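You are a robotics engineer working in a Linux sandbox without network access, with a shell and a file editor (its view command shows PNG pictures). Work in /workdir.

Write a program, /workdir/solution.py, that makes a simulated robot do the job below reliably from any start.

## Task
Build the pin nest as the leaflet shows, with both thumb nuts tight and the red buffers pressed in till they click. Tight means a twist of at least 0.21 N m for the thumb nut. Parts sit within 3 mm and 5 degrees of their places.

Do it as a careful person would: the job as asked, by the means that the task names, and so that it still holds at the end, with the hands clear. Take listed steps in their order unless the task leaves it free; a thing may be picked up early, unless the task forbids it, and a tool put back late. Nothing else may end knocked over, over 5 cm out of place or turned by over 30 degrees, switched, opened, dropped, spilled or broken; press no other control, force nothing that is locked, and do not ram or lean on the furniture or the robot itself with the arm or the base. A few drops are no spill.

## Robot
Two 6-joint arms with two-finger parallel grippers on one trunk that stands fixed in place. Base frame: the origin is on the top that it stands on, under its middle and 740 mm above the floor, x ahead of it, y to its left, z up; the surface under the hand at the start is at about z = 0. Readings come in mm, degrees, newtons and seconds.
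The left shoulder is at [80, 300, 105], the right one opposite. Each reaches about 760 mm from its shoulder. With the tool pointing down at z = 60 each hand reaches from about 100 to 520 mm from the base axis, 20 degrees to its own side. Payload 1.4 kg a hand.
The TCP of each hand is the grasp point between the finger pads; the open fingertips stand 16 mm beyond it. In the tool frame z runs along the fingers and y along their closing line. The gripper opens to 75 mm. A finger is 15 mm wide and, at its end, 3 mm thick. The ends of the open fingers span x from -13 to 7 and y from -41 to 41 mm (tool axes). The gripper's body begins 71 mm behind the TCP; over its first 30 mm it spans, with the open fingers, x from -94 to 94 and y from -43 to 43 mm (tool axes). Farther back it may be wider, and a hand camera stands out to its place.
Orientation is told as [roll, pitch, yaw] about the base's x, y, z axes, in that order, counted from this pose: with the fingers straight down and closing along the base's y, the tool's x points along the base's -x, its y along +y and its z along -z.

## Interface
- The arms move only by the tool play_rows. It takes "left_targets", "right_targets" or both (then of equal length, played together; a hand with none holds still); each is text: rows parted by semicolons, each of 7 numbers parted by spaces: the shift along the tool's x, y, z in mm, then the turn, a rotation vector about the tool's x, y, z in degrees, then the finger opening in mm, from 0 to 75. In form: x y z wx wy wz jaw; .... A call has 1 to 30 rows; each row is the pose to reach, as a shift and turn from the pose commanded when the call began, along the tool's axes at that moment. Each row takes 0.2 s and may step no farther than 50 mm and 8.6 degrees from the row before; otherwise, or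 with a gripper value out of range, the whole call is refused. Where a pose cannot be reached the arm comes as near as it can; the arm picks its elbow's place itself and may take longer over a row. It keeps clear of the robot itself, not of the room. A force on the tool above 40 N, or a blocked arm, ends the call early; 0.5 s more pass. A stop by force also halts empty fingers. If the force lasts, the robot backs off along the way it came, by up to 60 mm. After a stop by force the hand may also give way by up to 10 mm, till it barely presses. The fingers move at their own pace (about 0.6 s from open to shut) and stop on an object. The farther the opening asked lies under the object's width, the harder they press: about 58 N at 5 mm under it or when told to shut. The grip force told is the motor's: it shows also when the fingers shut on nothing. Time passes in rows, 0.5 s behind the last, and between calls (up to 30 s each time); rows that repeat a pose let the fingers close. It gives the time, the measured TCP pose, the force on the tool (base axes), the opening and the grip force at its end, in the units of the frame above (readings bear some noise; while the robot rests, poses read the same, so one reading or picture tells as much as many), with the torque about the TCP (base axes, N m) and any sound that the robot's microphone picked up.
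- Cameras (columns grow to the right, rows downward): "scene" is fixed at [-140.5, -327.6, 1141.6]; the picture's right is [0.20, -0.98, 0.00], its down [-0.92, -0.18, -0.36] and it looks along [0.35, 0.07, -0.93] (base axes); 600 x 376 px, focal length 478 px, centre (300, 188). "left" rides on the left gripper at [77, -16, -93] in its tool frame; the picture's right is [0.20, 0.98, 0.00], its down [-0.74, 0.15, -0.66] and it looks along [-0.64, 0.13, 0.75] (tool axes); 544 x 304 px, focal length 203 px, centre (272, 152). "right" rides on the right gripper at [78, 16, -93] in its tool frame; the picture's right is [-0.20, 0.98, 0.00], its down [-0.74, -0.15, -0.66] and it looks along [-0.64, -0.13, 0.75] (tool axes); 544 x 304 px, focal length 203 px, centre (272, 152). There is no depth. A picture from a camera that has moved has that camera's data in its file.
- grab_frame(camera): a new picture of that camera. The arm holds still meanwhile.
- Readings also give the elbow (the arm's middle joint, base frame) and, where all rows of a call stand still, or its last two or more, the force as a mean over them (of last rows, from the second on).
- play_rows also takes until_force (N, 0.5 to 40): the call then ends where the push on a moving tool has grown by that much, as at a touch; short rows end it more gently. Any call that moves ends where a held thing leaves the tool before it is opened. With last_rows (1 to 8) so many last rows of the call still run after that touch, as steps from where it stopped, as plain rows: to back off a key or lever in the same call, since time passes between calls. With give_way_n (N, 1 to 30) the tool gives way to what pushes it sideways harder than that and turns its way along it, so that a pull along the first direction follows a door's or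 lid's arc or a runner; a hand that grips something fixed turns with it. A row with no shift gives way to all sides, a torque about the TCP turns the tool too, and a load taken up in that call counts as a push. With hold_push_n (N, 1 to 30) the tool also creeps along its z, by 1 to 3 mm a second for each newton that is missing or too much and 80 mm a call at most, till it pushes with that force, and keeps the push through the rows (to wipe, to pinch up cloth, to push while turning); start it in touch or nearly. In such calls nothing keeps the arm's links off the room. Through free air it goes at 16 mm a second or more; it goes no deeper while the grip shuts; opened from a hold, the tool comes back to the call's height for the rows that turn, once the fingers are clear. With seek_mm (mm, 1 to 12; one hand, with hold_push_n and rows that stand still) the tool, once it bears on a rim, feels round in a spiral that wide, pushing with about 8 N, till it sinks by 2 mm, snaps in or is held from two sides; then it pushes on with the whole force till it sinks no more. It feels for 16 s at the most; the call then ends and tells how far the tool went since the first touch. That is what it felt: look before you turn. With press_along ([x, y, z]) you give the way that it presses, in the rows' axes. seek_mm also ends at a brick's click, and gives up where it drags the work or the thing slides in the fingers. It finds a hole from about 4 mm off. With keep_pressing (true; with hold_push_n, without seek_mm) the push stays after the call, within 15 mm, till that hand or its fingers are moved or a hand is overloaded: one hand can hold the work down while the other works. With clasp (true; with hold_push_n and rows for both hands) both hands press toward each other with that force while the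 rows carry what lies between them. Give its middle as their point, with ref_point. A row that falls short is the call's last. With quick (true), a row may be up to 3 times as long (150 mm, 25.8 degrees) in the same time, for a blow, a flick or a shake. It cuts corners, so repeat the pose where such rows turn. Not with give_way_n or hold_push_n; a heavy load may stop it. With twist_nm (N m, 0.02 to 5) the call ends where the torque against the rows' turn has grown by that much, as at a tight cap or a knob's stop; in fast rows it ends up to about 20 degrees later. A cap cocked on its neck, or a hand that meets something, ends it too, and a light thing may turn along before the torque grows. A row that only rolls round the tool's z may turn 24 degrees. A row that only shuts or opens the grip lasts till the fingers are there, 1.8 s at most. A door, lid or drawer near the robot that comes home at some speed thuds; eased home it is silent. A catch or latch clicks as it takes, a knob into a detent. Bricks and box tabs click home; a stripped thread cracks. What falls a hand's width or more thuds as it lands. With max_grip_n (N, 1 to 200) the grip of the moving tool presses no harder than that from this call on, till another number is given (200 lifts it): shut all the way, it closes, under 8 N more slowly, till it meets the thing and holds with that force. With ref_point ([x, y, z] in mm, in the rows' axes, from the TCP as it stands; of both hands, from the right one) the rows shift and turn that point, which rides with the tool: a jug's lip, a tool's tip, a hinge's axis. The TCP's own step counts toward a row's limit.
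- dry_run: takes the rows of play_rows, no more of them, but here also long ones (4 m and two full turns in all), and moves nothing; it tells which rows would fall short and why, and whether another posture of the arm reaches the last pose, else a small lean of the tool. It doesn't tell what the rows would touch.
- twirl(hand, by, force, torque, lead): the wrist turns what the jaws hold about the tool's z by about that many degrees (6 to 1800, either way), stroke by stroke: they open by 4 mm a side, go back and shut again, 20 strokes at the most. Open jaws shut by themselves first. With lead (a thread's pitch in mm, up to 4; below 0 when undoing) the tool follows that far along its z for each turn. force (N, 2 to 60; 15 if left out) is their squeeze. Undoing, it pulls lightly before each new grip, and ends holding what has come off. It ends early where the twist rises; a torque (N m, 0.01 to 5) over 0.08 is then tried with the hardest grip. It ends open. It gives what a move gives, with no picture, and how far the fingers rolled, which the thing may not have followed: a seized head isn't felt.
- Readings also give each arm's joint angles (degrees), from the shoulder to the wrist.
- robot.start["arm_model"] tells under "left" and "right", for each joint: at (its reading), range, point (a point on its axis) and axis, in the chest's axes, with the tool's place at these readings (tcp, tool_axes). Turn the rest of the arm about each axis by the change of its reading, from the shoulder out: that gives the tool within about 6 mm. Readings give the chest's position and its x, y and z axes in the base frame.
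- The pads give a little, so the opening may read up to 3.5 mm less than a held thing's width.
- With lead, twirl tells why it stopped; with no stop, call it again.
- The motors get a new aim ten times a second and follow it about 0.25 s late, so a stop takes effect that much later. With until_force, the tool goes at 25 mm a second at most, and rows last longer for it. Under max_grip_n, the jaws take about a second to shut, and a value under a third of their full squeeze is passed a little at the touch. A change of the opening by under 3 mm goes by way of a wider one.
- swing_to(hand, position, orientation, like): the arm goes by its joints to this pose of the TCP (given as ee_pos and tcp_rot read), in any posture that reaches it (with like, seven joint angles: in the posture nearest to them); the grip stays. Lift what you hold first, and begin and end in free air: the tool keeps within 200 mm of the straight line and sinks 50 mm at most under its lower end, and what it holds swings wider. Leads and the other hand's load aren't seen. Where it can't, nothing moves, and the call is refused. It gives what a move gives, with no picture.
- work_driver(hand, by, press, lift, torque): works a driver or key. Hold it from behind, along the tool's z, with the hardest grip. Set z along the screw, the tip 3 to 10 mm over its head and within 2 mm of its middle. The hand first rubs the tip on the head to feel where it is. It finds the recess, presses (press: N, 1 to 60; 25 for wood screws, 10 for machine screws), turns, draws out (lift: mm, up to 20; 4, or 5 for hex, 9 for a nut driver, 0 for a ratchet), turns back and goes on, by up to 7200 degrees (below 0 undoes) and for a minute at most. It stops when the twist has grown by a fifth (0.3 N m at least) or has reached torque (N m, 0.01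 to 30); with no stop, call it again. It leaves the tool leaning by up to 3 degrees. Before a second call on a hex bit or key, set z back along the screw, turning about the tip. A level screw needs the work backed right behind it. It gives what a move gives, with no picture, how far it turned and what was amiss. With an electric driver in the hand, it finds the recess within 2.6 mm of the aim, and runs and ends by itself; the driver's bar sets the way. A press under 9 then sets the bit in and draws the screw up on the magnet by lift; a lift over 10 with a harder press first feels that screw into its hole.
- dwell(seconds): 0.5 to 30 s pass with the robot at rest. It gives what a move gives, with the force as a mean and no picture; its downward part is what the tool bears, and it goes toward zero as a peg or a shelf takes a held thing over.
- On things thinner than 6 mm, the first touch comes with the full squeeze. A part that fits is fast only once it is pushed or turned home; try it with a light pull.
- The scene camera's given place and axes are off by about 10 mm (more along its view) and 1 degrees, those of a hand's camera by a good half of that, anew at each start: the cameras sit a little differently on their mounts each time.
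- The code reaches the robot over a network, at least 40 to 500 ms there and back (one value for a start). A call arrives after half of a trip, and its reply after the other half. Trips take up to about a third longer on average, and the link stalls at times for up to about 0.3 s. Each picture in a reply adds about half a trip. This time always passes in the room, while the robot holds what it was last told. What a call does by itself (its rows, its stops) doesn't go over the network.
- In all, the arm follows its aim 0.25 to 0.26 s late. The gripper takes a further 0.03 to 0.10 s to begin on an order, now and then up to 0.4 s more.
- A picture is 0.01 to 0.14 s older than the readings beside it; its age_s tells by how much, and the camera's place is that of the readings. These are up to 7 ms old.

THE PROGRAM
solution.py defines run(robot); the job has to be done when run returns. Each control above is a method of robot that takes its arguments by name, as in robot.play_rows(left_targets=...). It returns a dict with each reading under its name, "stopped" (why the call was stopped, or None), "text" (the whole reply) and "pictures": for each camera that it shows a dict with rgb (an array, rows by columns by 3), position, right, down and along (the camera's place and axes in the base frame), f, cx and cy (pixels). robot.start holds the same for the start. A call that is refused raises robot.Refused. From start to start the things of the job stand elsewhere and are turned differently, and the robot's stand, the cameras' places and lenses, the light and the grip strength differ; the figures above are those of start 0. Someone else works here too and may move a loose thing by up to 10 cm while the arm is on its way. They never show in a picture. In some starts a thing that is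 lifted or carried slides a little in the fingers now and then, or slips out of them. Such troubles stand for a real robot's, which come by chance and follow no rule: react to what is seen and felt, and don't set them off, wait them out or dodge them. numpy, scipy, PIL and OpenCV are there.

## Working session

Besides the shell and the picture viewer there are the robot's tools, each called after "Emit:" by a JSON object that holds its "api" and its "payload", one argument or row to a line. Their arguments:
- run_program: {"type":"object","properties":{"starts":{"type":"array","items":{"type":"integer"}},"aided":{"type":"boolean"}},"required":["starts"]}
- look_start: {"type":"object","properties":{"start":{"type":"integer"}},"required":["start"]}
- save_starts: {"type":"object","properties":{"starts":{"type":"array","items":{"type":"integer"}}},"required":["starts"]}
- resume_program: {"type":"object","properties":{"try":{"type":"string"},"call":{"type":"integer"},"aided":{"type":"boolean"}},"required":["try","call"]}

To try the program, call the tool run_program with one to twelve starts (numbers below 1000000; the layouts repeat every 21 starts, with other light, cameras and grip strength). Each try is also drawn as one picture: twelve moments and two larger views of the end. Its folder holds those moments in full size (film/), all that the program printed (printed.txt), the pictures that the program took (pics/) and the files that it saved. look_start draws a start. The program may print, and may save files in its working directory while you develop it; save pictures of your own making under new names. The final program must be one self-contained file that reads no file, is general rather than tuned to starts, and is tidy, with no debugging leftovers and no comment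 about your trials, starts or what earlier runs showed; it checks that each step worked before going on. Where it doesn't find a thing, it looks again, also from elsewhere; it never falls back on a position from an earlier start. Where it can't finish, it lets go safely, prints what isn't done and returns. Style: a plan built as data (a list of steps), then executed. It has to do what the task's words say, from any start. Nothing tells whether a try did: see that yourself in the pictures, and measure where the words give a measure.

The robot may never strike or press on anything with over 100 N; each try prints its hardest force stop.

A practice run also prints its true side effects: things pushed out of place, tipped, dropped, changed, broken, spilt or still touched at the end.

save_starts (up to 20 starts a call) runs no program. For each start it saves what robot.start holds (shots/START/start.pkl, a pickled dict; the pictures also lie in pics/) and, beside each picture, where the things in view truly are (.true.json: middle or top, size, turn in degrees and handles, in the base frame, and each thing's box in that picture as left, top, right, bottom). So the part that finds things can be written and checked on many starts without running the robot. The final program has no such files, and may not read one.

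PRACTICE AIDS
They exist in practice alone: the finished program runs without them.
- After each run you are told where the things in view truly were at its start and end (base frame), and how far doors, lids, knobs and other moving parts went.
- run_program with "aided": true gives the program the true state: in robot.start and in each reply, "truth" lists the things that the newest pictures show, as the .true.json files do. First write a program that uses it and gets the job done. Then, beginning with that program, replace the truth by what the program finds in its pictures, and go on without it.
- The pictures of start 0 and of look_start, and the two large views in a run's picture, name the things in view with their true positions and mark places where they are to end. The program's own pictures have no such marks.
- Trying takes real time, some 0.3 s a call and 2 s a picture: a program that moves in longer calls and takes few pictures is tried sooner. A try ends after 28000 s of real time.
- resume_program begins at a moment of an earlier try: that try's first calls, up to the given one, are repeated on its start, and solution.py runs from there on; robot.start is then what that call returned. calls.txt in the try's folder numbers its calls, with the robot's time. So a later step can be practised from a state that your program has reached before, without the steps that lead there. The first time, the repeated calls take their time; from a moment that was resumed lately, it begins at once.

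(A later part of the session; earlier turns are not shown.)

```bash
cd /workdir && cat src/i_job.py
```

```text
# ---------------------------------------------------------------- handling parts

FULL_GRIP, LIGHT_GRIP = 200, 12
TIGHT_TWIST = 0.5
THREAD_PITCH = 1.05
PIN_PIVOT = 43 * UP
FINGERTIP = 15.3
WOBBLE = (0.8, 1, 1.2, 1.3, 1.4, 1.4, 1.2, 1, 0.6)


def stood_up(place, foot):
    """The same pose turned upright by the shortest way, with its foot at the given point."""
    axis = np.cross(place[:3, 2], UP)
    return pose(foot, rot_vector(unit(axis) * lean_of(place)) @ place[:3, :3])


def pads_in(grip, shape):
    """The point between the pads at which they bear on a part, in the tool's frame."""
    return out_of(grip, (0, TAB_GRIP * (shape is KEEPER), HOLDS[shape].height))


def can_swing(hand):
    """Whether a hand has a pin crosswise by its shoulder, and well between the pads."""
    crosswise = hand.held.shape is PIN and abs(tilt_in(hand.grip)) > 48
    return crosswise and hand.opening < 29 and out_of(hand.grip, PIN_SHOULDER[1] * UP)[2] < 9.5


class Workshop:
    """The two hands and the scene; one hand works at a time while the other is parked."""

    def __init__(self, robot):
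        self.robot = robot
        self.hands = [Hand(robot, name) for name in SIDES]
        self.hand = self.hands[0]
        self.scene = Scene([hand.model for hand in self.hands])
        self.base_seen = None

    # -- going about

    def park(self, hand):
        if np.abs(hand.joints - PARKED).max() > 5:
            hand.follow(find_way(hand, self.scene, PARKED), rest=0, pause=1)

    def use(self, hand):
        if hand is not self.hand:
            self.park(self.hand)
        self.hand = hand

    def travel(self, tool):
        self.base_seen = None
        self.hand.follow(find_way(self.hand, self.scene, self.hand.model.joints(tool)), pause=1)

    # -- looking

    def sweep_table(self, hand):
        """Pictures of all the table round one arm."""
        self.use(hand)
        self.park(hand)
        hand.jaw, shots = 75.0, []
        for joints in SURVEY:
            hand.follow([np.array(joints, float) - [9 * (self.scene.setbacks % 3), 0, 0, 0, 0, 0]])
            shots.append(hand.grab())
        hand.follow([PARKED], rest=0)
        return shots

    def look_round(self):
        """Calibrate the arms and find everything on the table."""
        for hand in self.hands:
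            hand.follow([np.array([hand.joints[0], -5, 90, 78, 90, 0]), PARKED], rest=0)
        views = []
        for hand in self.hands:
            shots = self.sweep_table(hand)
            hand.model.fit_mount([frame for frame, _, _ in shots], hand.opening)
            views += [View(frame, hand.model, joints, jaw) for frame, joints, jaw in shots]
        if not self.scene.calibrate(views):
            raise Trouble("the base is not in sight")
        self.scene.take_stock(views)
        self.scene.map_clutter(views)

    def search(self, point):
        """Look for parts round a point, and all over the table if that leaves one missing."""
        scene, views = self.scene, []
        hand = max(self.hands, key=lambda one: len(viewpoints(one, scene, point)) + 0.5 * (one is self.hand))
        self.use(hand)
        for tool in viewpoints(hand, scene, point):
            self.travel(tool)
            hand.set_jaw(75.0)
            views.append(hand.look())
        dump("search", self, views, point)  #D
        scene.follow_base(views)
        scene.take_stock(views, length((FINE.points - point)[..., :2]) < 180)
        print("   searched", point, len(views), "missing", dict(scene.missing()))  #D
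        for hand in sorted(self.hands, key=lambda one: one is not self.hand):
            if scene.missing():
                views += [View(frame, hand.model, joints, jaw) for frame, joints, jaw in self.sweep_table(hand)]
                dump("sweep", self, views, point)  #D
                scene.take_stock(views)
                print("   swept; missing", dict(scene.missing()))  #D
        compare(self)  #D

    def see_part(self, thing, reach=9):
        """Update where a loose part is from a new picture."""
        view, others = self.hand.look(), self.scene.besides(thing)
        shifts = table_shifts(reach, 1.5)
        scores = np.nan_to_num(view.shifted_scores(thing.shape, thing.pose, shifts)) - length(shifts) / 100
        start = nudged(thing.pose, np.r_[shifts[scores.argmax()], 0, 0, 0])
        doubt = resting_doubt(thing.pose, reach / 2) + view.doubt_at(thing.place)
        fit = fit_outline([view], thing.shape, thing.pose, doubt, (3, 3, 2, 2), others, start)
        trace("part", view, thing.shape, fit, thing.pose, others)  #D
        if fit.score < 0.45:
            raise Trouble(f"the {thing.kind} is not where it was")
        thing.pose = fit.pose

    def neighbours(self, thing):
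        """The other things, shifted as the base is in the pictures taken since the hand came here."""
        move = np.eye(4) if self.base_seen is None else self.base_seen @ inverse(self.scene.base.pose)
        return [other if other is self.hand.held else Thing(other.kind, other.shape, move @ other.pose)
                for other in self.scene.besides(thing)]

    def see_base(self, view):
        """Where the base is in this view, or in the one before it if this shows too little."""
        base, first = self.scene.base, self.base_seen is None
        guess, others = base.pose if first else self.base_seen, self.neighbours(base)
        fit = fit_outline([view], BASE, guess, 4 * view.doubt_at(base.place), (6, 4, 3, 2, 2), others)
        trace("base", view, BASE, fit, guess, others)  #D
        if fit.score > 0.5:
            self.base_seen = fit.pose
        elif first or fit.seen > 0.25:
            raise Trouble("the base is not where it was")
        return self.base_seen

    def see_held(self, view, shift=1.5, sink=2.5, slides=(0,), turns=(0,), pivot=None, least=0.4):
        """Update where the held part sits in the fingers, in which it may have slid down or turned by the given amounts."""
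        hand = self.hand
        tool, thing = hand.tool, hand.held
        others = [other for other in self.neighbours(thing) if other.shape is PIN]
        pads = out_of(tool, pads_in(hand.grip, thing.shape) if pivot is None else out_of(hand.grip, pivot))
        axes = np.kron(np.eye(2), tool[:3, :3])
        slack = axes @ spread(0.1, 0.1, 0.1, 0.7, 4, 1) @ axes.T + spread(shift, shift, sink, 0, 0, 0)
        fits = []
        for slide, turn in itertools.product(slides, turns):
            guess = pose(pads - slide * UP, rot_vector(turn * tool[:3, 1])) @ pose(-pads) @ tool @ hand.grip
            to_part = lever(guess[:3, 3] - pads + slide * UP)
            fit = fit_outline([view], thing.shape, guess, to_part @ slack @ to_part.T, (8, 6, 4, 3, 2, 2), others)
            fits.append((0.04 * (slide > 0) + 0.04 * (turn != 0) - fit.score, fit))
        fit = cheapest(fits, None)[1]
        trace("held", view, thing.shape, fit, tool @ hand.grip, others)  #D
        if fit.score > least:
            hand.grip = inverse(tool) @ fit.pose
        elif fit.seen > 0.15:
            raise Trouble(f"the {thing.kind} is not in the fingers as it was")
        thing.pose = tool @ hand.grip

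    def see_carried(self, view):
        try:
            self.see_held(view, slides=(0, 4, 8), turns=(0, 10, -10), least=0.5)
        except Trouble:
            self.see_held(view, 3, 3, slides=range(0, 25, 6), turns=range(-48, 49, 12))

    # -- taking and putting down

    def come_down(self, thing, tool, opening):
        """Bring the hand to a pose at a part, looking at the part on the way."""
        hand, grip = self.hand, inverse(tool) @ thing.pose
        pads = pads_in(grip, thing.shape)
        hand.jaw = opening
        self.travel(raised(tool, HOLDS[thing.shape].hover))
        self.see_part(thing)
        above = raised(thing.pose @ inverse(grip), 7)
        hand.slide(above)
        if hand.tool[2, 3] > above[2, 3] + 16:
            raise Trouble(f"something is in the way to the {thing.kind}")
        hand.settle(above, pads, 4)
        self.see_part(thing, 3)
        target = out_of(thing.pose @ inverse(grip), pads)
        hand.reach_down(pads, target)
        print("   off by", out_of(hand.tool, pads) - target)  #D
        if length(out_of(hand.tool, pads) - target) > 3.5:
            raise Trouble(f"the hand does not get to the {thing.kind}")

    def pick(self, thing, tool):
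        hand, hold = self.hand, HOLDS[thing.shape]
        thing.misses += 1
        self.come_down(thing, tool, hold.opening)
        hand.set_jaw(0, max_grip_n=FULL_GRIP)
        print("   width", hand.opening, hand.reply[hand.name + "_gripper_force"])  #D
        if not hold.width - 4.5 < hand.opening < (2 * PIN.radius if thing.shape is PIN else hold.width + 2.5):
            raise Trouble(f"the fingers missed the {thing.kind}")
        hand.held, hand.grip = thing, inverse(hand.tool) @ thing.pose
        if thing.shape is not KEEPER:
            hand.grip = squared(hand.grip)
        hand.grip[1, 3] -= pads_in(hand.grip, thing.shape)[1]
        try:
            self.see_held(hand.look(), 1.5, 0.5)
        except Trouble:
            hand.held = None
            raise
        thing.misses -= 1
        print("   grip", hand.grip[:3, 3], tilt_in(hand.grip))  #D

    def let_go(self, opening, rise):
        hand = self.hand
        hand.held.pose, hand.held = hand.tool @ hand.grip, None
        hand.set_jaw(opening)
        hand.rise(rise)

    def swing_upright(self):
        """Ease the grip on a pin that was taken lying, so that its own weight turns it foot down."""
        hand = self.hand
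        way = np.sign(tilt_in(hand.grip))
        tilt = -40 * way
        tool = choose_swing(hand, self.scene, tilt)
        self.travel(tool)
        self.see_carried(hand.look())
        for force in (2, 1, 1):
            hand.set_jaw(0, max_grip_n=force)
            hand.slide(tool @ pose(axes=rot_y(-tilt)), 8)
            hand.wait(3)
            print("   eased to", hand.reply[hand.name + "_gripper_force"])  #D
            hand.set_jaw(0, max_grip_n=FULL_GRIP)
            self.see_held(hand.look(), 2, 2, turns=-way * np.arange(0, abs(tilt_in(hand.grip)) + 30, 8), pivot=PIN_PIVOT)
            print("   swung to", tilt_in(hand.grip), "lean", lean_of(hand.held.pose), into(hand.grip, [0, 0, 7]))  #D
            if way * tilt_in(hand.grip) < 20 + 8 * way:
                break

    def put_down(self, tool):
        hand = self.hand
        thing, hold = hand.held, HOLDS[hand.held.shape]
        place = tool @ hand.grip
        self.travel(raised(tool, 25))
        with suppress(Trouble):
            self.see_carried(hand.look())
        pads = pads_in(hand.grip, thing.shape)
        goal = place @ inverse(hand.grip)
        hand.slide(raised(goal, 6), 10)
        hand.settle(raised(goal, 6), pads, 2)
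        hand.press(raised(goal, -1), pads, WEIGHTS[thing.shape] + 1)
        self.let_go(hand.opening + 10, hold.hover)
        lean = min(KINDS[thing.kind].leans if thing.kind in KINDS else [0], key=lambda lean: abs(lean - lean_of(place)))
        thing.pose = pose(thing.middle * [1, 1, 0], rot_z(heading(place[:3, 2] if lean else place[:3, 0]))) @ resting(thing.shape, lean)
        self.see_part(thing)

    def fetch(self, seat):
        """Get a part for a seat into a hand that can put it there; tells the tool's pose at the seat."""
        for _ in range(5):
            if self.hand.held is None:
                hand, thing, tool = choose_part(self.hands, self.scene, seat)
                self.use(hand)
                self.pick(thing, tool)
            hand = self.hand
            if can_swing(hand):
                self.swing_upright()
            stance = seat_stance(hand, self.scene, seat, hand.grip)
            if stance.tool is not None:
                return stance.tool
            self.put_down(choose_relay(hand, self.hands, self.scene, seat))
        raise Trouble(f"the {seat.kind} cannot be brought to its place")

    # -- fitting

    def sight(self, seat, carried=False):
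        """Look at the held part and the base; tells the point at which the part's foot enters its seat."""
        view = self.hand.look()
        if carried:
            self.see_carried(view)
        else:
            self.see_held(view, 0.7, 0.7, least=0.3)
        entry = out_of(self.see_base(view), (*seat.spot, seat.entry))
        print("   foot from entry", self.hand.held.place - entry, self.hand.held.pose[:2, 2] / DEG)  #D
        return entry

    def engage(self, seat):
        """Fetch a part and bring its foot into the mouth of its hole or over the top of its stud; tells that point."""
        tool = self.fetch(seat)
        hand = self.hand
        thing = hand.held
        self.travel(raised(tool, SAFE_HEIGHT - seat.rest))
        entry = self.sight(seat, carried=True)
        hand.heard = ""
        for _ in range(5):
            goal = stood_up(thing.pose, entry + 5 * UP) @ inverse(hand.grip)
            hand.slide(goal, 14)
            hand.settle(goal, hand.grip[:3, 3], 2.5)
            entry = self.sight(seat)
            foot = hand.grip[:3, 3]
            hand.trim(foot, entry)
            hand.land(foot, entry - 11 * UP, WOBBLE)
            print("   landed", out_of(hand.tool, foot) - entry)  #D
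            entry = self.sight(seat)
            miss = thing.place - entry
            if hand.snapped or miss[2] < seat.caught - seat.entry and length(miss[:2]) < np.clip(-0.7 * miss[2], 2.2, 4.5):
                return entry
            hand.rise(6)
        raise Trouble(f"the {thing.kind} does not find its place")

    def lower(self, foot, force):
        """Take the held part straight down till its foot is at a point, and bear on it."""
        hand = self.hand
        hand.press(stood_up(hand.tool @ hand.grip, foot) @ inverse(hand.grip), hand.grip[:3, 3], force)
        print("   lowered", out_of(hand.tool, hand.grip[:3, 3]) - foot, hand.reply[hand.name + "_force"], hand.heard)  #D

    def confirm(self, seat, thing):
        """Check in a new picture that a part sits in its seat."""
        view = self.hand.look()
        thing.pose = self.scene.place_of(seat)
        seen = self.see_base(view) @ pose((*seat.spot, seat.rest))
        others = self.neighbours(thing)
        fit = fit_outline([view], thing.shape, seen, spread(0.5, 0.5, 3, 1.5, 1.5, 0.3), (5, 4, 3, 2, 2), others)
        trace("seated", view, thing.shape, fit, seen, others)  #D
        miss = step_between(raised(seen, 1), fit.pose)
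        if fit.score < 0.4 or length(miss[:3]) > 2.8 or length(miss[3:]) > 3:
            thing.pose = nudged(thing.pose, miss * (fit.score > 0.4))
            raise Trouble(f"the {thing.kind} does not sit in its place")
        self.scene.fitted[seat] = thing

    def fit_loosely(self, seat):
        """Put a pin in its hole or a sleeve on its stud."""
        entry = self.engage(seat)
        hand, thing, foot = self.hand, self.hand.held, entry - (seat.entry - seat.rest) * UP
        self.lower(foot, WEIGHTS[thing.shape] + 2)
        if out_of(hand.tool, hand.grip[:3, 3])[2] > foot[2] + 2:
            hand.land(hand.grip[:3, 3], foot - 5 * UP, WOBBLE)
            print("   eased", out_of(hand.tool, hand.grip[:3, 3]) - foot)  #D
        self.let_go(HOLDS[thing.shape].width + 7, 45)
        self.confirm(seat, thing)

    def sight_keeper(self):
        """Look at the held keeper and the base; tells the base's pose, turned as the keeper is."""
        view = self.hand.look()
        self.see_held(view, slides=(0, 3), turns=(0, 6, -6))
        base = turned_like(self.see_base(view), self.hand.held.pose, 180)
        print("   keeper from base", step_between(base, self.hand.held.pose))  #D
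        return base

    def fit_keeper(self, seat):
        """Lower the keeper over the pins, whose cones lead it, and on over the studs."""
        tool = self.fetch(seat)
        hand = self.hand
        keeper = hand.held
        self.travel(raised(tool, SAFE_HEIGHT + 6 - seat.rest))
        self.see_carried(hand.look())
        for heights in ((seat.entry + 6, seat.entry - 4), *[(seat.entry - 2, seat.entry - 6)] * 3):
            for height in heights:
                base = self.sight_keeper()
                goal = raised(base, height) @ inverse(hand.grip)
                hand.slide(goal, 10)
                hand.settle(goal, hand.grip[:3, 3], 2)
            hand.press(raised(base, seat.rest) @ inverse(hand.grip), hand.grip[:3, 3], WEIGHTS[KEEPER] + 2, 4)
            if into(self.sight_keeper(), keeper.place)[2] < seat.caught:
                self.let_go(HOLDS[KEEPER].opening, 60)
                return self.confirm(seat, keeper)
        raise Trouble("the keeper does not go down over the pins")

    def set_on(self, seat):
        """Put a nut on its stud or a buffer in its hole, and keep hold of it."""
        self.engage(seat)
        self.scene.fitted[seat] = self.hand.held

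    def hand_to_seat(self, seat, grips):
        """Go on with the hand that best gets at the part in a seat in one of these grips; tells the tool's pose there."""
        scene = self.scene
        stances = [(*seat_stance(hand, scene, seat, grip), hand) for hand in self.hands for grip in grips]
        _, tool, hand = cheapest(stances, (*NO_STANCE, None))
        if hand is None:
            raise Trouble(f"no hand can get at the {seat.kind}")
        self.use(hand)
        return raised(tool, scene.fitted[seat].place[2] - scene.place_of(seat)[2, 3])

    # -- fastening

    def see_nut(self, seat):
        """Look at a nut on its stud; tells where its foot is, and how far it has yet to go down."""
        view, nut = self.hand.look(), self.scene.fitted[seat]
        base, others = self.see_base(view), self.neighbours(nut)
        guesses = [base @ pose((*seat.spot, height)) for height in np.arange(seat.rest, seat.entry, 3)]
        fits = [fit_outline([view], NUT, guess, spread(0.4, 0.4, 2, 0.3, 0.3, 0.3), others=others) for guess in guesses]
        fit = max(fits, key=lambda fit: fit.score)
        trace("nut", view, NUT, fit, guesses[0], others)  #D
        if fit.score < 0.45:
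            raise Trouble("the nut is not on its stud")
        height = into(base, fit.pose[:3, 3])[2] - seat.rest
        nut.pose = raised(self.scene.place_of(seat), height)
        print("   nut height", round(height, 2), "tcp off", self.hand.tool[:3, 3] - fit.pose[:3, 3])  #D
        return fit.pose[:3, 3], height

    def tighten_nut(self, seat):
        """Run a nut down its stud stroke by stroke, feeling for its seat near the end, and pull it tight."""
        nut = self.scene.fitted[seat]
        if self.hand.held is not nut:
            self.pick(nut, self.hand_to_seat(seat, [grip_at(NUT, 0)]))
        hand = self.hand
        first, *_, last = stroke_yaws(hand, self.scene, seat)
        descent = THREAD_PITCH * (first - last) / 360
        foot, height = self.see_nut(seat)
        tool, hand.held = stood_up(hand.tool @ hand.grip, foot) @ inverse(hand.grip), None
        hand.set_jaw(0, max_grip_n=LIGHT_GRIP)
        for count in range(int(12 / descent)):
            try:
                hand.spin(tool, foot, last, 18 if count else 8, 0, **({"twist_nm": 0.12} if height < 2.4 * descent else {}))
            except Stopped as stop:  #D
                print("   ", stop)  #D
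                if self.see_nut(seat)[1] < 1.5 and self.pull_tight(tool, foot, last):  #D
                    break  #D
            except Stopped:
                if self.see_nut(seat)[1] < 1.5 and self.pull_tight(tool, foot, last):
                    break
            print("   stroke", count, hand.tool[:3, 3] - foot, hand.opening, hand.twist, hand.reply["time"])  #D
            hand.spin(pose(foot - descent * UP) @ inverse(grip_at(NUT, 0)), foot, first, 21, NUT_OPENING)
            foot, height = self.see_nut(seat) if count % 3 == 0 or height < 4 * descent else (foot - descent * UP, height - descent)
            tool = pose(foot) @ inverse(grip_at(NUT, 0))
        else:
            raise Trouble("the nut does not come tight")
        nut.fastened = True
        hand.set_jaw(NUT_OPENING)
        hand.rise(45)

    def pull_tight(self, tool, foot, last):
        """Go on turning a seated nut with the hardest grip; tells whether the twist came up to the mark."""
        hand, tight = self.hand, False
        hand.set_jaw(0, max_grip_n=FULL_GRIP)
        for yaw in np.arange(hand.yaw_about(foot) - 4, last - 5, -3.5)[:15]:
            hand.spin(tool, foot, yaw, 10, 0)
            print("   twist", round(yaw), hand.twist, (joints_for(hand.side, hand.command) - hand.reading)[5].round(2), hand.heard)  #D
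            if tight := hand.twist > TIGHT_TWIST:
                break
        hand.take_over()
        hand.set_jaw(0, max_grip_n=LIGHT_GRIP)
        return tight

    def push_with_fingertips(self, seat):
        """Bear on the top of a buffer with shut fingers, harder each time, till it is heard to snap in."""
        buffer, over_it = self.scene.fitted[seat], BUFFER.height + FINGERTIP + 1 - HOLDS[BUFFER].depth
        tool = self.hand_to_seat(seat, [grip_at(BUFFER, 0, over_it)])
        hand = self.hand
        hand.heard = ""
        self.come_down(buffer, tool, 0)
        goal = raised(hand.tool, self.scene.place_of(seat)[2, 3] - buffer.place[2] - 1)
        for force in (12, 20, 28):
            if not hand.snapped:
                hand.press(goal, FINGERTIP * UP, force)
                print("   pushed", hand.tool[:3, 3] - goal[:3, 3], hand.reply[hand.name + "_force"], hand.heard)  #D
        hand.rise(35)
        hand.set_jaw(HOLDS[BUFFER].opening)

    def press_buffer(self, seat):
        """Press a buffer into its hole till it clicks: as it is held, or else from above."""
        buffer, hand = self.scene.fitted[seat], self.hand
        if hand.held is buffer:
            if not hand.snapped:
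                self.lower(out_of(self.base_seen, (*seat.spot, seat.rest)), 15)
                hand.take_over()
            self.let_go(HOLDS[BUFFER].width + 7, 45)
        else:
            self.push_with_fingertips(seat)
        buffer.fastened = self.hand.snapped
        if not buffer.fastened:
            raise Trouble("the buffer has not clicked")
        self.confirm(seat, buffer)

    # -- when a step has gone wrong

    def free_hand(self, seat):
        """Get the working hand empty and up in the air."""
        hand, scene = self.hand, self.scene
        if hand.held in scene.fitted.values():
            hand.held = None
        if hand.held is not None and not hand.gripping:
            hand.held.pose = hand.tool @ hand.grip
            scene.forget(hand.held)
            hand.held = None
        if hand.held is None:
            hand.set_jaw(min(hand.opening + 8, 75))
        hand.rise(max(110 - hand.tool[2, 3], 10))
        if hand.held is not None:
            self.put_down(choose_relay(hand, self.hands, scene, seat))

    def recover(self, seat, trouble):
        """Free the hand, and find out where the parts round the place of the trouble now are."""
        point = self.hand.tool[:3, 3] if trouble.place is None else trouble.place
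        self.scene.setbacks += 1
        self.free_hand(seat)
        self.search(point)

    def withdraw(self, seat):
        """Leave both hands empty and clear of the work."""
        hand = self.hand
        with suppress(Trouble):
            self.free_hand(seat)
        with suppress(Trouble):
            if hand.held is not None:
                hand.press(raised(hand.tool, -out_of(hand.tool, hand.load())[:, 2].min()), np.zeros(3), 3)
                self.let_go(HOLDS[hand.held.shape].opening, 80)
        with suppress(Trouble):
            self.park(hand)


# ---------------------------------------------------------------- the plan

Step = namedtuple("Step", "name action seat fastens")
PLAN = [
    Step("brass pin in the middle hole", Workshop.fit_loosely, PIN_SEATS[0], False),
    *[Step(f"steel pin {k} in its hole", Workshop.fit_loosely, seat, False) for k, seat in enumerate(PIN_SEATS[1:], 1)],
    *[Step(f"sleeve {k} on its stud", Workshop.fit_loosely, seat, False) for k, seat in enumerate(SLEEVE_SEATS, 1)],
    Step("keeper over the pins", Workshop.fit_keeper, KEEPER_SEAT, False),
    *[step for k, seat in enumerate(NUT_SEATS, 1) for step in (
        Step(f"thumb nut {k} on its stud", Workshop.set_on, seat, False),
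        Step(f"thumb nut {k} tight", Workshop.tighten_nut, seat, True))],
    *[step for k, seat in enumerate(BUFFER_SEATS, 1) for step in (
        Step(f"buffer {k} in its hole", Workshop.set_on, seat, False),
        Step(f"buffer {k} clicked home", Workshop.press_buffer, seat, True))],
]
MOST_TROUBLES_A_STEP = 9


def pending(scene):
    """The steps of the plan that are not done."""
    return [step for step in PLAN if step.seat not in scene.fitted or step.fastens and not scene.fitted[step.seat].fastened]


def carry_out(shop):
    """Take the steps in their order; after a trouble, take stock and go on with the first one that is not done."""
    troubles, upset = Counter(), None
    while steps := pending(shop.scene):
        step = steps[0]
        print("\n==", step.name, "upset" * bool(upset), "t", max(hand.reply["time"] for hand in shop.hands), "call", shop.robot.n, clock())  #D
        try:
            if upset:
                shop.recover(step.seat, upset)
            else:
                step.action(shop, step.seat)
            upset = None
            save(shop, "c%04d.pkl" % shop.robot.n)  #D
        except Trouble as trouble:
            print(f"{step.name}: {trouble}")
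            save(shop, "x%04d.pkl" % shop.robot.n)  #D
            troubles[step], upset = troubles[step] + 1, trouble
            if troubles[step] >= MOST_TROUBLES_A_STEP:
                return


def run(robot):
    shop = Workshop(robot)
    try:
        shop.look_round()
        carry_out(shop)
    except Trouble as trouble:
        print(trouble)
    left = pending(shop.scene)
    shop.withdraw(left[0].seat if left else None)
    print("Not done: " + "; ".join(step.name for step in left) if left else "The pin nest is built.")
```

```bash
cd /workdir && cat src/h_planning.py src/g_hand.py
```

```text
# ---------------------------------------------------------------- planning

# How a kind of part is held: its width between the pads, the opening to come down with, how far beyond the TCP
# the pads take it, at what height on the part, how far over that the hand stops to look,
# and at what leans it may be put down, the best first.
Hold = namedtuple("Hold", "width opening depth height hover leans")
HOLDS = {
    PIN: Hold(27, 45, 6, 37.5, 58, (0, 99)),
    SLEEVE: Hold(20, 36, 11, 8, 35, (0, 20, 35)),
    NUT: Hold(28, 42, 11, 9.5, 35, (0, 12, 22, 90, 100)),
    BUFFER: Hold(17.5, 34, 9, 22, 40, (0, 94, 115, 130)),
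    KEEPER: Hold(34, 50, 10, 4, 40, (0,)),
}
TILTS = (0, 10, -10, 20, -20, 30, 38)
TAB_GRIP = 82.0
PIN_SHOULDER = {1: 48.3, -1: 51.5}
NUT_OPENING = 37
SAFE_HEIGHT = 84.0
RELAY_COST = 120
FAVOURED_ROLLS = (0, 50, -50, 85, -85)
Stance = namedtuple("Stance", "cost tool")
NO_STANCE = Stance(np.inf, None)


def cheapest(options, default):
    return min((option for option in options if option[0] < np.inf), key=lambda option: option[0], default=default)


def grip_at(shape, tilt, height=None, yaw=0):
    """The pose of a part in fingers that lean by `tilt` against its axis."""
    hold = HOLDS[shape]
    pads = tool_pose((0, TAB_GRIP * (shape is KEEPER), height or hold.height), yaw, tilt)
    return inverse(pads @ pose((0, 0, -hold.depth)))


def backed_off(shape, tool, floor=0.0):
    """A tool pose drawn back along the fingers till their open ends clear the floor, as far as they still hold the part."""
    hold = HOLDS[shape]
    lowest = out_of(tool, finger_points(hold.opening))[:, 2].min()
    return tool @ pose((0, 0, -np.clip((floor + 2.5 - lowest) / max(-tool[2, 2], 0.5), 0, 14.5 - hold.depth)))


def squared(grip):
    """The same grip of a round part, with the part's y turned to the fingers' closing line."""
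    return grip @ pose(axes=rot_z(heading(grip[1]) - 90))


def tilt_in(grip):
    """How far the fingers lean against the axis of the part that they hold."""
    return np.arctan2(-grip[0, 2], -grip[2, 2]) / DEG


def grips_for(shape, lean=0.0):
    """The ways to take a part that leans by this much, each after how awkward it is."""
    ways = (1, -1)
    if shape is KEEPER:
        return [(abs(tilt), grip_at(shape, tilt, yaw=90 * way)) for tilt in TILTS for way in ways]
    if lean < 25:
        return [(abs(tilt) / 2, grip_at(shape, tilt)) for tilt in TILTS]
    if shape is PIN:
        return [(52 - 7 * way + abs(slant) / 2 + 100 * (way < 0 and slant < -12), grip_at(shape, way * (lean - slant), PIN_SHOULDER[way]))
                for slant in (0, 12, -12, 24, -24, 36, -36, 48) for way in ways]
    return [(200 - 4 * slant, grip_at(shape, way * (lean - slant))) for slant in (42, 38, 32, 20, 0, -20, -35) for way in ways]


def spun(shape, place):
    """The poses that a part cannot be told from, as far as a hand from above could use them."""
    if shape is KEEPER:
        spins = (0, 180)
    elif abs(place[2, 2]) > 0.9:
        spins = range(0, 360, 15)
    else:
        spins = heading(place[2]) + np.array([0, 180])[:, None] + [0, 12, -12, 24, -24, 34, -34]
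    return [place @ pose(axes=rot_z(spin)) for spin in np.ravel(spins)]


def cramped(side, tool):
    """Whether the hand or its camera is so near to the foot of an arm that the robot may keep it from going there."""
    points = out_of(tool, [(-25, 0, -42), (80, -16 * side, -100)])
    across = np.min([length((points - arm_foot(one))[:, :2]) for one in SIDES.values()], 0)
    return np.any(np.hypot(across, np.maximum(points[:, 2] - 78, 0)) < (157, 108))


def stance_cost(hand, scene, tool, jaw, rise, ignore):
    """How awkward a tool pose and the way up from it are; infinite if they are out of reach or blocked.

    After each setback another roll of the wrist is favoured, so that the same thing is not tried twice.
    """
    if tool[2, 2] > -0.5 or length(tool[:3, 3] - arm_foot(hand.side)) > 680:
        return np.inf
    path = [hand.model.joints(raised(tool, height)) for height in (0, rise)]
    room = min(map(joint_room, path))
    if room < 3:
        return np.inf
    points = hand.points(path[0], jaw)
    if points[:, 2].min() < 0:
        return np.inf
    gap = scene.clearance(np.vstack([points + height * UP for height in np.arange(0, rise + 1, 12)]), ignore)
    if gap < 0.3:
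        return np.inf
    sway, roll = path[0][4] - 90, path[0][5] - FAVOURED_ROLLS[scene.setbacks % len(FAVOURED_ROLLS)]
    posture = (roll / 40) ** 2 + (sway / 15) ** 2 + 200 * tool[2, 1] ** 2 + 400 * cramped(hand.side, tool)
    return 60 / min(gap, 15) + 40 / min(room, 20) + posture


def best_stance(hand, scene, tools, jaw, rise, ignore):
    return cheapest((Stance(stance_cost(hand, scene, tool, jaw, rise, ignore), tool) for tool in tools), NO_STANCE)


def taking_stance(hand, scene, thing, place, grip):
    """The least awkward tool pose that takes a part in this grip; in a tight spot a finger may come down close by it."""
    hold, floor = HOLDS[thing.shape], floor_under(out_of(place, [thing.shape.height / 2 * UP]), scene.besides(thing))[0]
    tools = [way @ inverse(grip) for way in spun(thing.shape, place)]
    stances = []
    for aside in (0, 5, -5, 9, -9)[:5 if 25 < lean_of(place) < 155 else 3]:
        if 12 * abs(aside) < cheapest(stances, NO_STANCE).cost:
            shifted = [backed_off(thing.shape, tool @ pose((0, aside, 0)), floor) for tool in tools]
            cost, tool = best_stance(hand, scene, shifted, hold.opening, hold.hover, [thing])
            stances.append(Stance(cost + 12 * abs(aside), tool))
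    return cheapest(stances, NO_STANCE)


def stroke_yaws(hand, scene, seat):
    """The longest run of yaws, counted from the stud's direction, through which a hand can turn a nut clockwise."""
    tcp = (scene.place_of(seat) @ inverse(grip_at(NUT, 0)))[:3, 3]
    bearing, ignore = heading(tcp - arm_foot(hand.side)), [hand.held, scene.fitted.get(seat)]
    runs = itertools.groupby(range(98, -99, -14),
                             lambda yaw: stance_cost(hand, scene, tool_pose(tcp, bearing + yaw), NUT_OPENING, 12, ignore) < np.inf)
    return max((list(run) for free, run in runs if free), key=len, default=[])


def seat_stance(hand, scene, seat, grip):
    """The tool pose that has a part in this grip in its seat; for a nut, it is the one that begins a stroke."""
    shape, place = shape_of(seat.kind), scene.place_of(seat)
    places = spun(shape, place)
    if shape is NUT:
        yaws = stroke_yaws(hand, scene, seat) if abs(tilt_in(grip)) < 8 else []
        ahead = heading(place[:3, 3] - arm_foot(hand.side)) - yaw_of(place @ inverse(grip))
        places = [place @ pose(axes=rot_z(ahead + yaws[1 + scene.setbacks % 3]))] if len(yaws) > 9 else []
    tools = [place @ inverse(grip) for place in places]
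    return best_stance(hand, scene, tools, HOLDS[shape].width + 6, SAFE_HEIGHT - seat.rest, [hand.held, scene.fitted.get(seat)])


def ways_on(hands, scene, seat, lean):
    """For a part that leans by this much: each hand and grip, after the effort of getting it to its seat from there."""
    shape, ways = shape_of(seat.kind), []
    for hand in hands:
        swung = seat_stance(hand, scene, seat, grip_at(shape, 20)) if shape is PIN and lean > 25 else None
        for effort, grip in grips_for(shape, lean):
            onward = swung or seat_stance(hand, scene, seat, inverse(backed_off(shape, inverse(grip))))
            ways.append((effort + min(onward.cost, RELAY_COST), hand, grip))
    return sorted(ways, key=lambda way: way[0])


def choose_part(hands, scene, seat):
    """The hand, the part and the tool pose with which to begin on a seat; parts that lie on the base come first."""
    best = (np.inf, None, None, None)
    parts, ways = scene.loose(seat.kind), cache(lambda lean: ways_on(hands, scene, seat, lean))
    for thing in sorted(parts, key=lambda thing: lean_of(thing.pose)):
        off_base = BASE.footprint.distance(*into(scene.base.pose, thing.middle)[:2]) > 5
        for effort, hand, grip in ways(5 * round(lean_of(thing.pose) / 5)):
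            effort += 25 * thing.misses + 300 * off_base
            if effort + 6 < best[0]:
                stance = taking_stance(hand, scene, thing, thing.pose, grip)
                best = min(best, (effort + stance.cost, hand, thing, stance.tool), key=lambda option: option[0])
    if best[0] == np.inf:
        raise Trouble(f"no {seat.kind} is in sight and in reach", parts[0].middle if parts else scene.last_seen.get(seat.kind))
    print("   chose", best[0] - 300, best[1].name, best[2].middle, "lean", lean_of(best[2].pose), "tilt", tilt_in(inverse(best[3]) @ best[2].pose), "spin", best[3][2, 1] / DEG)  #D
    return best[1:]


def choose_relay(hand, hands, scene, seat):
    """The tool pose that puts the held part down where it is best taken up again for its seat."""
    thing, tilt = hand.held, tilt_in(hand.grip)
    shape, hold = thing.shape, HOLDS[thing.shape]
    spots = scene.free_spots(shape.reach + 10 if shape is KEEPER else 45, [thing])
    for lean in (lean for lean in hold.leans if abs(abs(tilt) - lean) < 58):
        rest, options = resting(shape, lean * np.sign(tilt)), []
        for effort, taker, grip in ways_on(hands, scene, seat, 0 if lean < 45 else 92)[:3]:
            def detour(spot):
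                stretch = sum((length(spot - arm_foot(one.side)) - 320) ** 2 for one in (hand, taker))
                return stretch / 800 + length(spot - hand.tool[:3, 3]) / 25
            for spot in sorted(spots, key=detour)[:45:3]:
                tools = [pose(spot, rot_z(yaw)) @ rest @ inverse(hand.grip) for yaw in range(0, 360, 20)]
                giving = best_stance(hand, scene, [raised(tool, 1.5) for tool in tools], hold.width + 9, hold.hover, [thing])
                if giving.tool is not None:
                    taking = taking_stance(taker, scene, thing, giving.tool @ hand.grip if lean > 45 else pose(spot), grip)
                    options.append((effort + detour(spot) + giving.cost + min(taking.cost, RELAY_COST), raised(giving.tool, -1.5)))
        if options:
            print("   relay", lean, cheapest(options, None)[0], cheapest(options, None)[1][:3, 3])  #D
            return cheapest(options, None)[1]
    raise Trouble(f"there is no room to put the {thing.kind} down")


def choose_swing(hand, scene, tilt):
    """A tool pose low over bare table, fingers down, from which the hand can also lean by `tilt`."""
    here = hand.tool[:3, 3]
    spots = scene.free_spots(45, [hand.held])
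    for spot in sorted(spots, key=lambda spot: length(spot - here) + 2 * abs(length(spot - arm_foot(hand.side)) - 300)):
        def cost(yaw):
            return sum(stance_cost(hand, scene, tool_pose(spot + 68 * UP, yaw, one), 30, 20, [hand.held]) for one in (0, tilt))
        effort, yaw = cheapest([(cost(yaw), yaw) for yaw in range(0, 360, 20)], (np.inf, 0))
        if effort < 50:
            return tool_pose(spot + 68 * UP, yaw)
    raise Trouble("there is no room to swing the pin upright")


def viewpoints(hand, scene, point):
    """Tool poses from which a hand's camera sees a point on the table from different sides."""
    bearing, found = heading(point - arm_foot(hand.side)), []
    for turn in np.array([0, 70, -70]) + 20 * (scene.setbacks % 3 - 1):
        tools = [pose(point * [1, 1, 0], rot_z(bearing) @ rot_y(-tilt) @ rot_z(turn) @ FINGERS_DOWN) @ pose((0, 0, -away))
                 for tilt, away in ((0, 115), (15, 120), (-15, 120), (30, 135), (42, 160), (-30, 135))]
        found += [tool for tool in tools if stance_cost(hand, scene, tool, 75, 0, ()) < 35][:1]
    return found


def cruising(joints):
    return np.array([joints[0], -5, 90, 78, 90, joints[5]])


def find_way(hand, scene, goal):
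    """Waypoints in joint angles that take the hand and its load to `goal` clear of everything."""
    load, jaw = hand.load(), max(hand.jaw, hand.opening)

    def gap(path):
        points = np.vstack([hand.points(joints, jaw, load) for joints in path])
        return min(scene.clearance(points, [hand.held]), points[:, 2].min() + 5), points[:, 2].min()

    def column(end):
        lifts = [hand.model.joints(raised(hand.model.tool(end), height)) for height in (25, 50, 75, 100)]
        return [end, *itertools.takewhile(lambda joints: joint_room(joints) > 2, lifts)]

    ups, downs = column(hand.joints), column(goal)
    highs = [top + share * (cruising(top) - top) for top in (ups[-1], downs[-1]) for share in (0.3, 0.6, 1)]
    for top, other in itertools.permutations((ups[-1], downs[-1])):
        aside = cruising(np.r_[min(top[0], 40), top[1:]])
        highs += [np.r_[top[0], PARKED[1:]], np.r_[top[:5], other[5]], aside, np.r_[aside[:5], other[5]]]
    nodes = [*ups, *highs, *downs[::-1]]
    gaps = [gap([node])[0] for node in nodes]
    costs = np.array([[12 + np.max(np.abs(a - b) * [1, 1, 1, 1, 1, 0.8]) for b in nodes] for a in nodes])
    checked = set()
    while True:
        previous = shortest_path(costs, indices=0, return_predecessors=True)[1]
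        if previous[-1] < 0:
            raise Trouble(f"the {hand.name} hand finds no clear way")
        way = [len(nodes) - 1]
        while way[0] != 0:
            way.insert(0, previous[way[0]])
        legs = [leg for leg in zip(way, way[1:]) if leg not in checked]
        if not legs:
            return [nodes[k] for k in way[1:]]
        for a, b in legs:
            checked.add((a, b))
            least, lowest = gap([nodes[a], *hand.between(nodes[a], nodes[b], 16)])
            if b < len(ups) or a >= len(nodes) - len(downs):
                costs[a, b] += 300 * max(min(gaps[0], gaps[-1], 4) - 1.5 - least, 0)
            else:
                costs[a, b] += 25 * max(16 - least, 0) + 300 * max(4 - least, 0) + 4 * max(SAFE_HEIGHT + 6 - lowest, 0)
            costs[a, b] *= least > min(gaps[0], gaps[-1], 2) - 4


# ---------------------------------------------------------------- moving a hand

FRICTION_LAG = np.array([0.45, 0.95, 0.85, 0.68, 0.78, 0.85])
STIFFNESS = np.array([80, 80, 80, 10, 10, 10]) * DEG
LEAST_MOVE = np.array([0.1, 0.12, 0.12, 0.14, 0.14, 0.3])
WEIGHTS = {PIN: 3.1, KEEPER: 2.0, SLEEVE: 0.2, NUT: 0.2, BUFFER: 0.05}


@cache
def finger_points(jaw):
    points = []
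    for z in (16, 12, 8, 4, 0, -6, -12, -20, -28, -38, -50, -62):
        far = np.interp(z, (-62, -38, 13, 16), (-58, -54, -8, -6))
        thickness = np.interp(z, (-52, -12, 16), (25, 7.5, 3))
        for x in np.linspace(far, 6.7, int((6.7 - far) / 6) + 2):
            outer = 3 + (thickness - 3) * np.interp(x, (far, far / 2), (0.4, 1))
            points += [(x, way * (jaw / 2 + y), z) for way in (-1, 1) for y in (0, outer)]
    return np.array(points)


def body_points(side):
    rails = itertools.product(np.linspace(-92, 6, 8), np.linspace(-48, 48, 8), [-69])
    camera = itertools.product((62, 80, 97), -side * np.array([-4, 16, 36]), (-83, -105, -125))
    barrel = [ring_points((-44, 0, z), 46, 20)[:, :3] for z in (-100, -135, -170, -205)]
    return np.vstack([list(rails), list(camera), *barrel])


class Hand:
    """One arm. Poses given to it and told by it are true ones; it allows for friction and for the arm's errors."""

    def __init__(self, robot, name):
        self.robot, self.name, self.side = robot, name, SIDES[name]
        self.command = tool_reading(robot.start, name)
        self.model = ArmModel(self.side, inverse(self.command) @ camera_reading(robot.start["pictures"][name]))
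        self.reply, self.reading, self.play = robot.start, joints_for(self.side, self.command), np.zeros(6)
        self.lags = np.array([-FRICTION_LAG, 0 * FRICTION_LAG, FRICTION_LAG])
        self.jaw, self.held, self.grip, self.heard = 75.0, None, None, ""
        self.body = body_points(self.side)

    @property
    def joints(self):
        return self.reading + self.play

    @property
    def tool(self):
        return self.model.tool(self.joints)

    @property
    def opening(self):
        return self.reply[self.name + "_gripper_width"]

    @property
    def gripping(self):
        return self.opening > 5

    @property
    def snapped(self):
        """Whether a catch was heard to take, and not to give again since."""
        return max(self.heard.rfind("snap"), self.heard.rfind("click")) > self.heard.rfind("pop")

    @property
    def twist(self):
        """The torque with which something resists a clockwise turn of the hand."""
        return self.reply[self.name + "_ft_torque"][2]

    def note(self, reply):
        reading = joints_for(self.side, tool_reading(reply, self.name))
        self.play = np.clip(self.play - (reading - self.reading), -BACKLASH, BACKLASH)
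        self.reply, self.reading = reply, reading
        self.heard += reply["text"].partition("heard:")[2]

    def call(self, control, **arguments):
        try:
            self.note(getattr(self.robot, control)(**arguments))
        except self.robot.Refused as refusal:
            raise Trouble(f"the robot refused a move: {refusal}") from refusal

    def send(self, commands, **options):
        """Play commanded poses as rows."""
        for first in range(0, len(commands), 30):
            batch = commands[first:first + 30]
            steps = [step_between(pose(), inverse(self.command) @ command) for command in batch]
            rows = ";".join(" ".join(f"{value:.3f}" for value in (*step, self.jaw)) for step in steps)
            self.call("play_rows", **{self.name + "_targets": rows}, **options)
            self.command, stopped = batch[-1], self.reply["stopped"]
            if stopped:
                self.take_over()
                raise Stopped(stopped)
            if self.held is not None and not self.gripping:
                raise Trouble(f"the {self.held.kind} has left the fingers")

    def take_over(self):
        """After a move that the robot has ended by itself, command the present pose so that the command is known again."""
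        self.command = tool_reading(self.reply, self.name)
        angles = Rotation.from_matrix(self.command[:3, :3] @ FINGERS_DOWN).as_euler("xyz", degrees=True)
        self.call("swing_to", hand=self.name, position=self.command[:3, 3].tolist(), orientation=angles.tolist(),
                  like=list(self.reply[self.name + "_joint angles"]))

    def between(self, start, end, pace):
        """Joint angles from start to end, no more than `pace` mm a row apart."""
        whole = step_between(tool_at(self.side, start), tool_at(self.side, end))
        for count in itertools.count(max(int(length(whole[:3]) / pace), 1)):
            path = np.linspace(start, end, count + 1)
            tools = [tool_at(self.side, joints) for joints in path]
            steps = np.array([step_between(a, b) for a, b in zip(tools, tools[1:])])
            if length(steps[:, :3]).max() <= pace and length(steps[:, 3:]).max() <= min(pace / 2, 7.5):
                return list(path[1:])

    def slopes(self, joints, point):
        """How a point of the hand moves, in mm for a degree of each joint."""
        places = [out_of(self.model.tool(joints + 0.1 * row), point) for row in np.eye(7, 6, -1)]
        return (np.array(places[1:]) - places[0]).T / 0.1

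    def strain(self, joints, point, force):
        """How far the joints must be told beyond where they are to push with a force at a point of the hand."""
        return force @ self.slopes(joints, point) / DEG / 1000 / STIFFNESS

    def aim(self, joints, way):
        """The command that brings the joints to these angles when they come the given way, with their load."""
        edges = np.where(np.abs(way) > LEAST_MOVE, np.sign(way), 0).astype(int) + 1
        aim = joints - self.play * (edges == 1) + self.lags[edges, range(6)]
        if self.held is not None:
            shape = self.held.shape
            aim += self.strain(joints, out_of(self.grip, shape.height / 2 * UP), WEIGHTS[shape] * UP)
        return aim

    def run(self, aims, pace=42, rest=2):
        """Command the joint angles one after the other, and the last for some more rows."""
        path = [joints_for(self.side, self.command)]
        for aim in aims:
            path += self.between(path[-1], aim, pace)
        self.send([tool_at(self.side, joints) for joints in path[1:] + path[-1:] * rest])

    def follow(self, waypoints, pace=42, rest=2, pause=0):
        """Go through the given joint angles, leading each joint by its friction."""
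        aims = [self.aim(end, end - start) for start, end in zip([self.joints, *waypoints], waypoints)]
        self.run([aim for aim in aims[:-1] for _ in range(1 + pause)] + aims[-1:], pace, rest)

    def shift(self, step):
        """Turn the joints a little in free air, and learn from it how far each one trails."""
        start, told = self.joints, np.abs(step) > LEAST_MOVE
        self.run([self.aim(start + step, step)], 10)
        short = (start + step - self.joints).clip(-0.8, 0.8) * told
        back, forth = self.lags[[0, 2]] + np.where([step < 0, step > 0], 0.65, 0.3) * short
        friction = ((forth - back) / 2).clip(FRICTION_LAG / 2, FRICTION_LAG + 0.6)
        self.lags = ((back + forth) / 2).clip(-1.8, 1.8) + np.outer([-1, 0, 1], friction)

    def line_to(self, goal, spacing=12):
        """Joint angles along a straight line of the tool."""
        start, step = self.tool, step_between(self.tool, goal)
        count = int(max(length(step[:3]) / spacing, length(step[3:]) / 4)) + 1
        path = [self.model.joints(nudged(start, step * k / count)) for k in range(1, count + 1)]
        if min(map(joint_room, path)) < -3:
            raise Trouble(f"the {self.name} hand cannot go there in a straight line")
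        return list(np.clip(path, JOINT_MIN + 1, JOINT_MAX - 1))

    def slide(self, goal, pace=20):
        self.follow(self.line_to(goal), pace)

    def rise(self, height):
        """Go straight up by this much, or as far as the arm reaches."""
        goals = [raised(self.tool, share * height) for share in (1, 0.7, 0.4, 0.2)]
        goal = next((goal for goal in goals if joint_room(self.model.joints(goal)) > -1), None)
        self.follow([self.joints - [0, height / 7, 0, 0, 0, 0]] if goal is None else self.line_to(goal), 20)

    def settle(self, goal, point, tolerance=1.5, tries=3):
        """Work the joints out of their friction till a point of the hand is where it should be."""
        wanted = self.model.joints(goal)
        for _ in range(tries):
            print("   settle", out_of(goal, point) - out_of(self.tool, point), wanted - self.joints)  #D
            if length(out_of(goal, point) - out_of(self.tool, point)) < tolerance:
                break
            self.shift(wanted - self.joints)

    def landing(self, point, target):
        """The turns of the shoulder's pitch and of the wrist that take a point of the hand to a target."""
        step = np.zeros(6)
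        step[[1, 3, 4]] = np.linalg.solve(self.slopes(self.joints, point)[:, [1, 3, 4]], target - out_of(self.tool, point))
        return step

    def trim(self, point, target, tries=4):
        """Turn the wrist till the shoulder alone would set a point of the hand down on the target."""
        for _ in range(tries):
            step = self.landing(point, target) * [0, 0, 0, 1, 1, 0]
            print("   trim", step[3:5], self.lags[[0, 2], 3:5].T.ravel())  #D
            if np.abs(step).max() < 0.17:
                break
            self.shift(step)

    def land(self, point, target, wobble=()):
        """Lower a point of the hand to a target by the shoulder alone; a wobble of the wrist eases it into a hole."""
        step = self.landing(point, target) * [0, 1, 0, 0, 0, 0]
        aim = self.aim(self.joints + step, step)
        circle = [aim + [0, 0, 0, *(size * rot_z(60 * k)[:2, 0]), 0] for k, size in enumerate(wobble)]
        self.run([*self.between(joints_for(self.side, self.command), aim, 5), aim, *circle, aim], rest=1)

    def reach_down(self, point, target):
        """Bring a point of the hand, which is a little over a target in free air, right onto it."""
        self.trim(point, target, 2)
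        self.land(point, target)
        for _ in range(3):
            step = self.landing(point, target)
            if length(out_of(self.tool, point) - target) > 2:
                self.shift(step)

    def press(self, goal, point, force, pace=8):
        """Go down to a pose in a straight line, then bear down at a point of the hand without bending the wrist."""
        path = self.line_to(goal, 6)
        aims = [self.aim(end, path[-1] - self.joints) for end in path]
        self.run([*aims, aims[-1] + self.strain(path[-1], point, -force * UP)], pace)

    def yaw_about(self, centre):
        """The tool's yaw, counted from the direction in which a point lies from the arm."""
        return (yaw_of(self.tool) - heading(centre - arm_foot(self.side)) + 180) % 360 - 180

    def spin(self, tool, centre, yaw, pace, jaw, **options):
        """Set the jaws, then turn a tool pose about the upright line through a point, from the present yaw to this one."""
        trailing = step_between(tool_reading(self.reply, self.name), self.command)[5]
        start, ahead = self.yaw_about(centre) + trailing, heading(centre - arm_foot(self.side)) - yaw_of(tool)
        turns = ahead + np.linspace(start, yaw, int(abs(yaw - start) / pace) + 2)[1:]
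        path = [self.model.joints(pose(centre, rot_z(turn)) @ pose(-centre) @ tool) for turn in turns]
        if min(map(joint_room, path)) < 0:
            raise Trouble(f"the {self.name} hand cannot turn so far")
        aims = [tool_at(self.side, self.aim(end, end - before)) for before, end in zip([self.joints, *path], path)]
        first = [self.command] * (jaw != self.jaw)
        self.jaw = jaw
        self.send([*first, *aims, aims[-1]], quick=True, **options)

    def set_jaw(self, opening, **options):
        self.jaw = opening
        self.send([self.command], **options)

    def wait(self, seconds):
        self.run([], rest=round(seconds / 0.2))

    def points(self, joints, jaw, load=None):
        """Points on the hand, on its wrist and on what it carries."""
        tool = self.model.tool(joints)
        _, elbow, wrist, knuckle = arm_chain(self.side, joints)[1]
        links = np.linspace(elbow, wrist, 6)[2:, None] + 38 * np.array([[1, 0, 0], [-1, 0, 0], [0, 1, 0], [0, -1, 0], [0, 0, -1]])
        own = [finger_points(round(jaw)), self.body] + ([] if load is None else [load])
        return np.vstack([out_of(tool, np.vstack(own)), links.reshape(-1, 3)])

    def load(self):
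        return None if self.held is None else out_of(self.grip, self.held.shape.skin)

    def grab(self):
        reply = self.robot.grab_frame(camera=self.name)
        frame = reply["pictures"][self.name]
        self.heard += reply["text"].partition("heard:")[2]
        self.reading = joints_for(self.side, camera_reading(frame) @ inverse(self.model.told_mount))
        return frame, self.joints, self.opening

    def look(self):
        frame, joints, jaw = self.grab()
        return View(frame, self.model, joints, jaw)


SURVEY = ([(swing, -12, 98, 76, 66, 90) for swing in (-105, -65, -25, 15, 50)]
          + [(swing, 0, 92, 82, 90, 0) for swing in (55, 0, -55)]
          + [(swing, -5, 90, 81, 115, -90) for swing in (-60, -20, 20, 60)])
PARKED = np.array([-20.0, -12, 98, 76, 90, 0])
```

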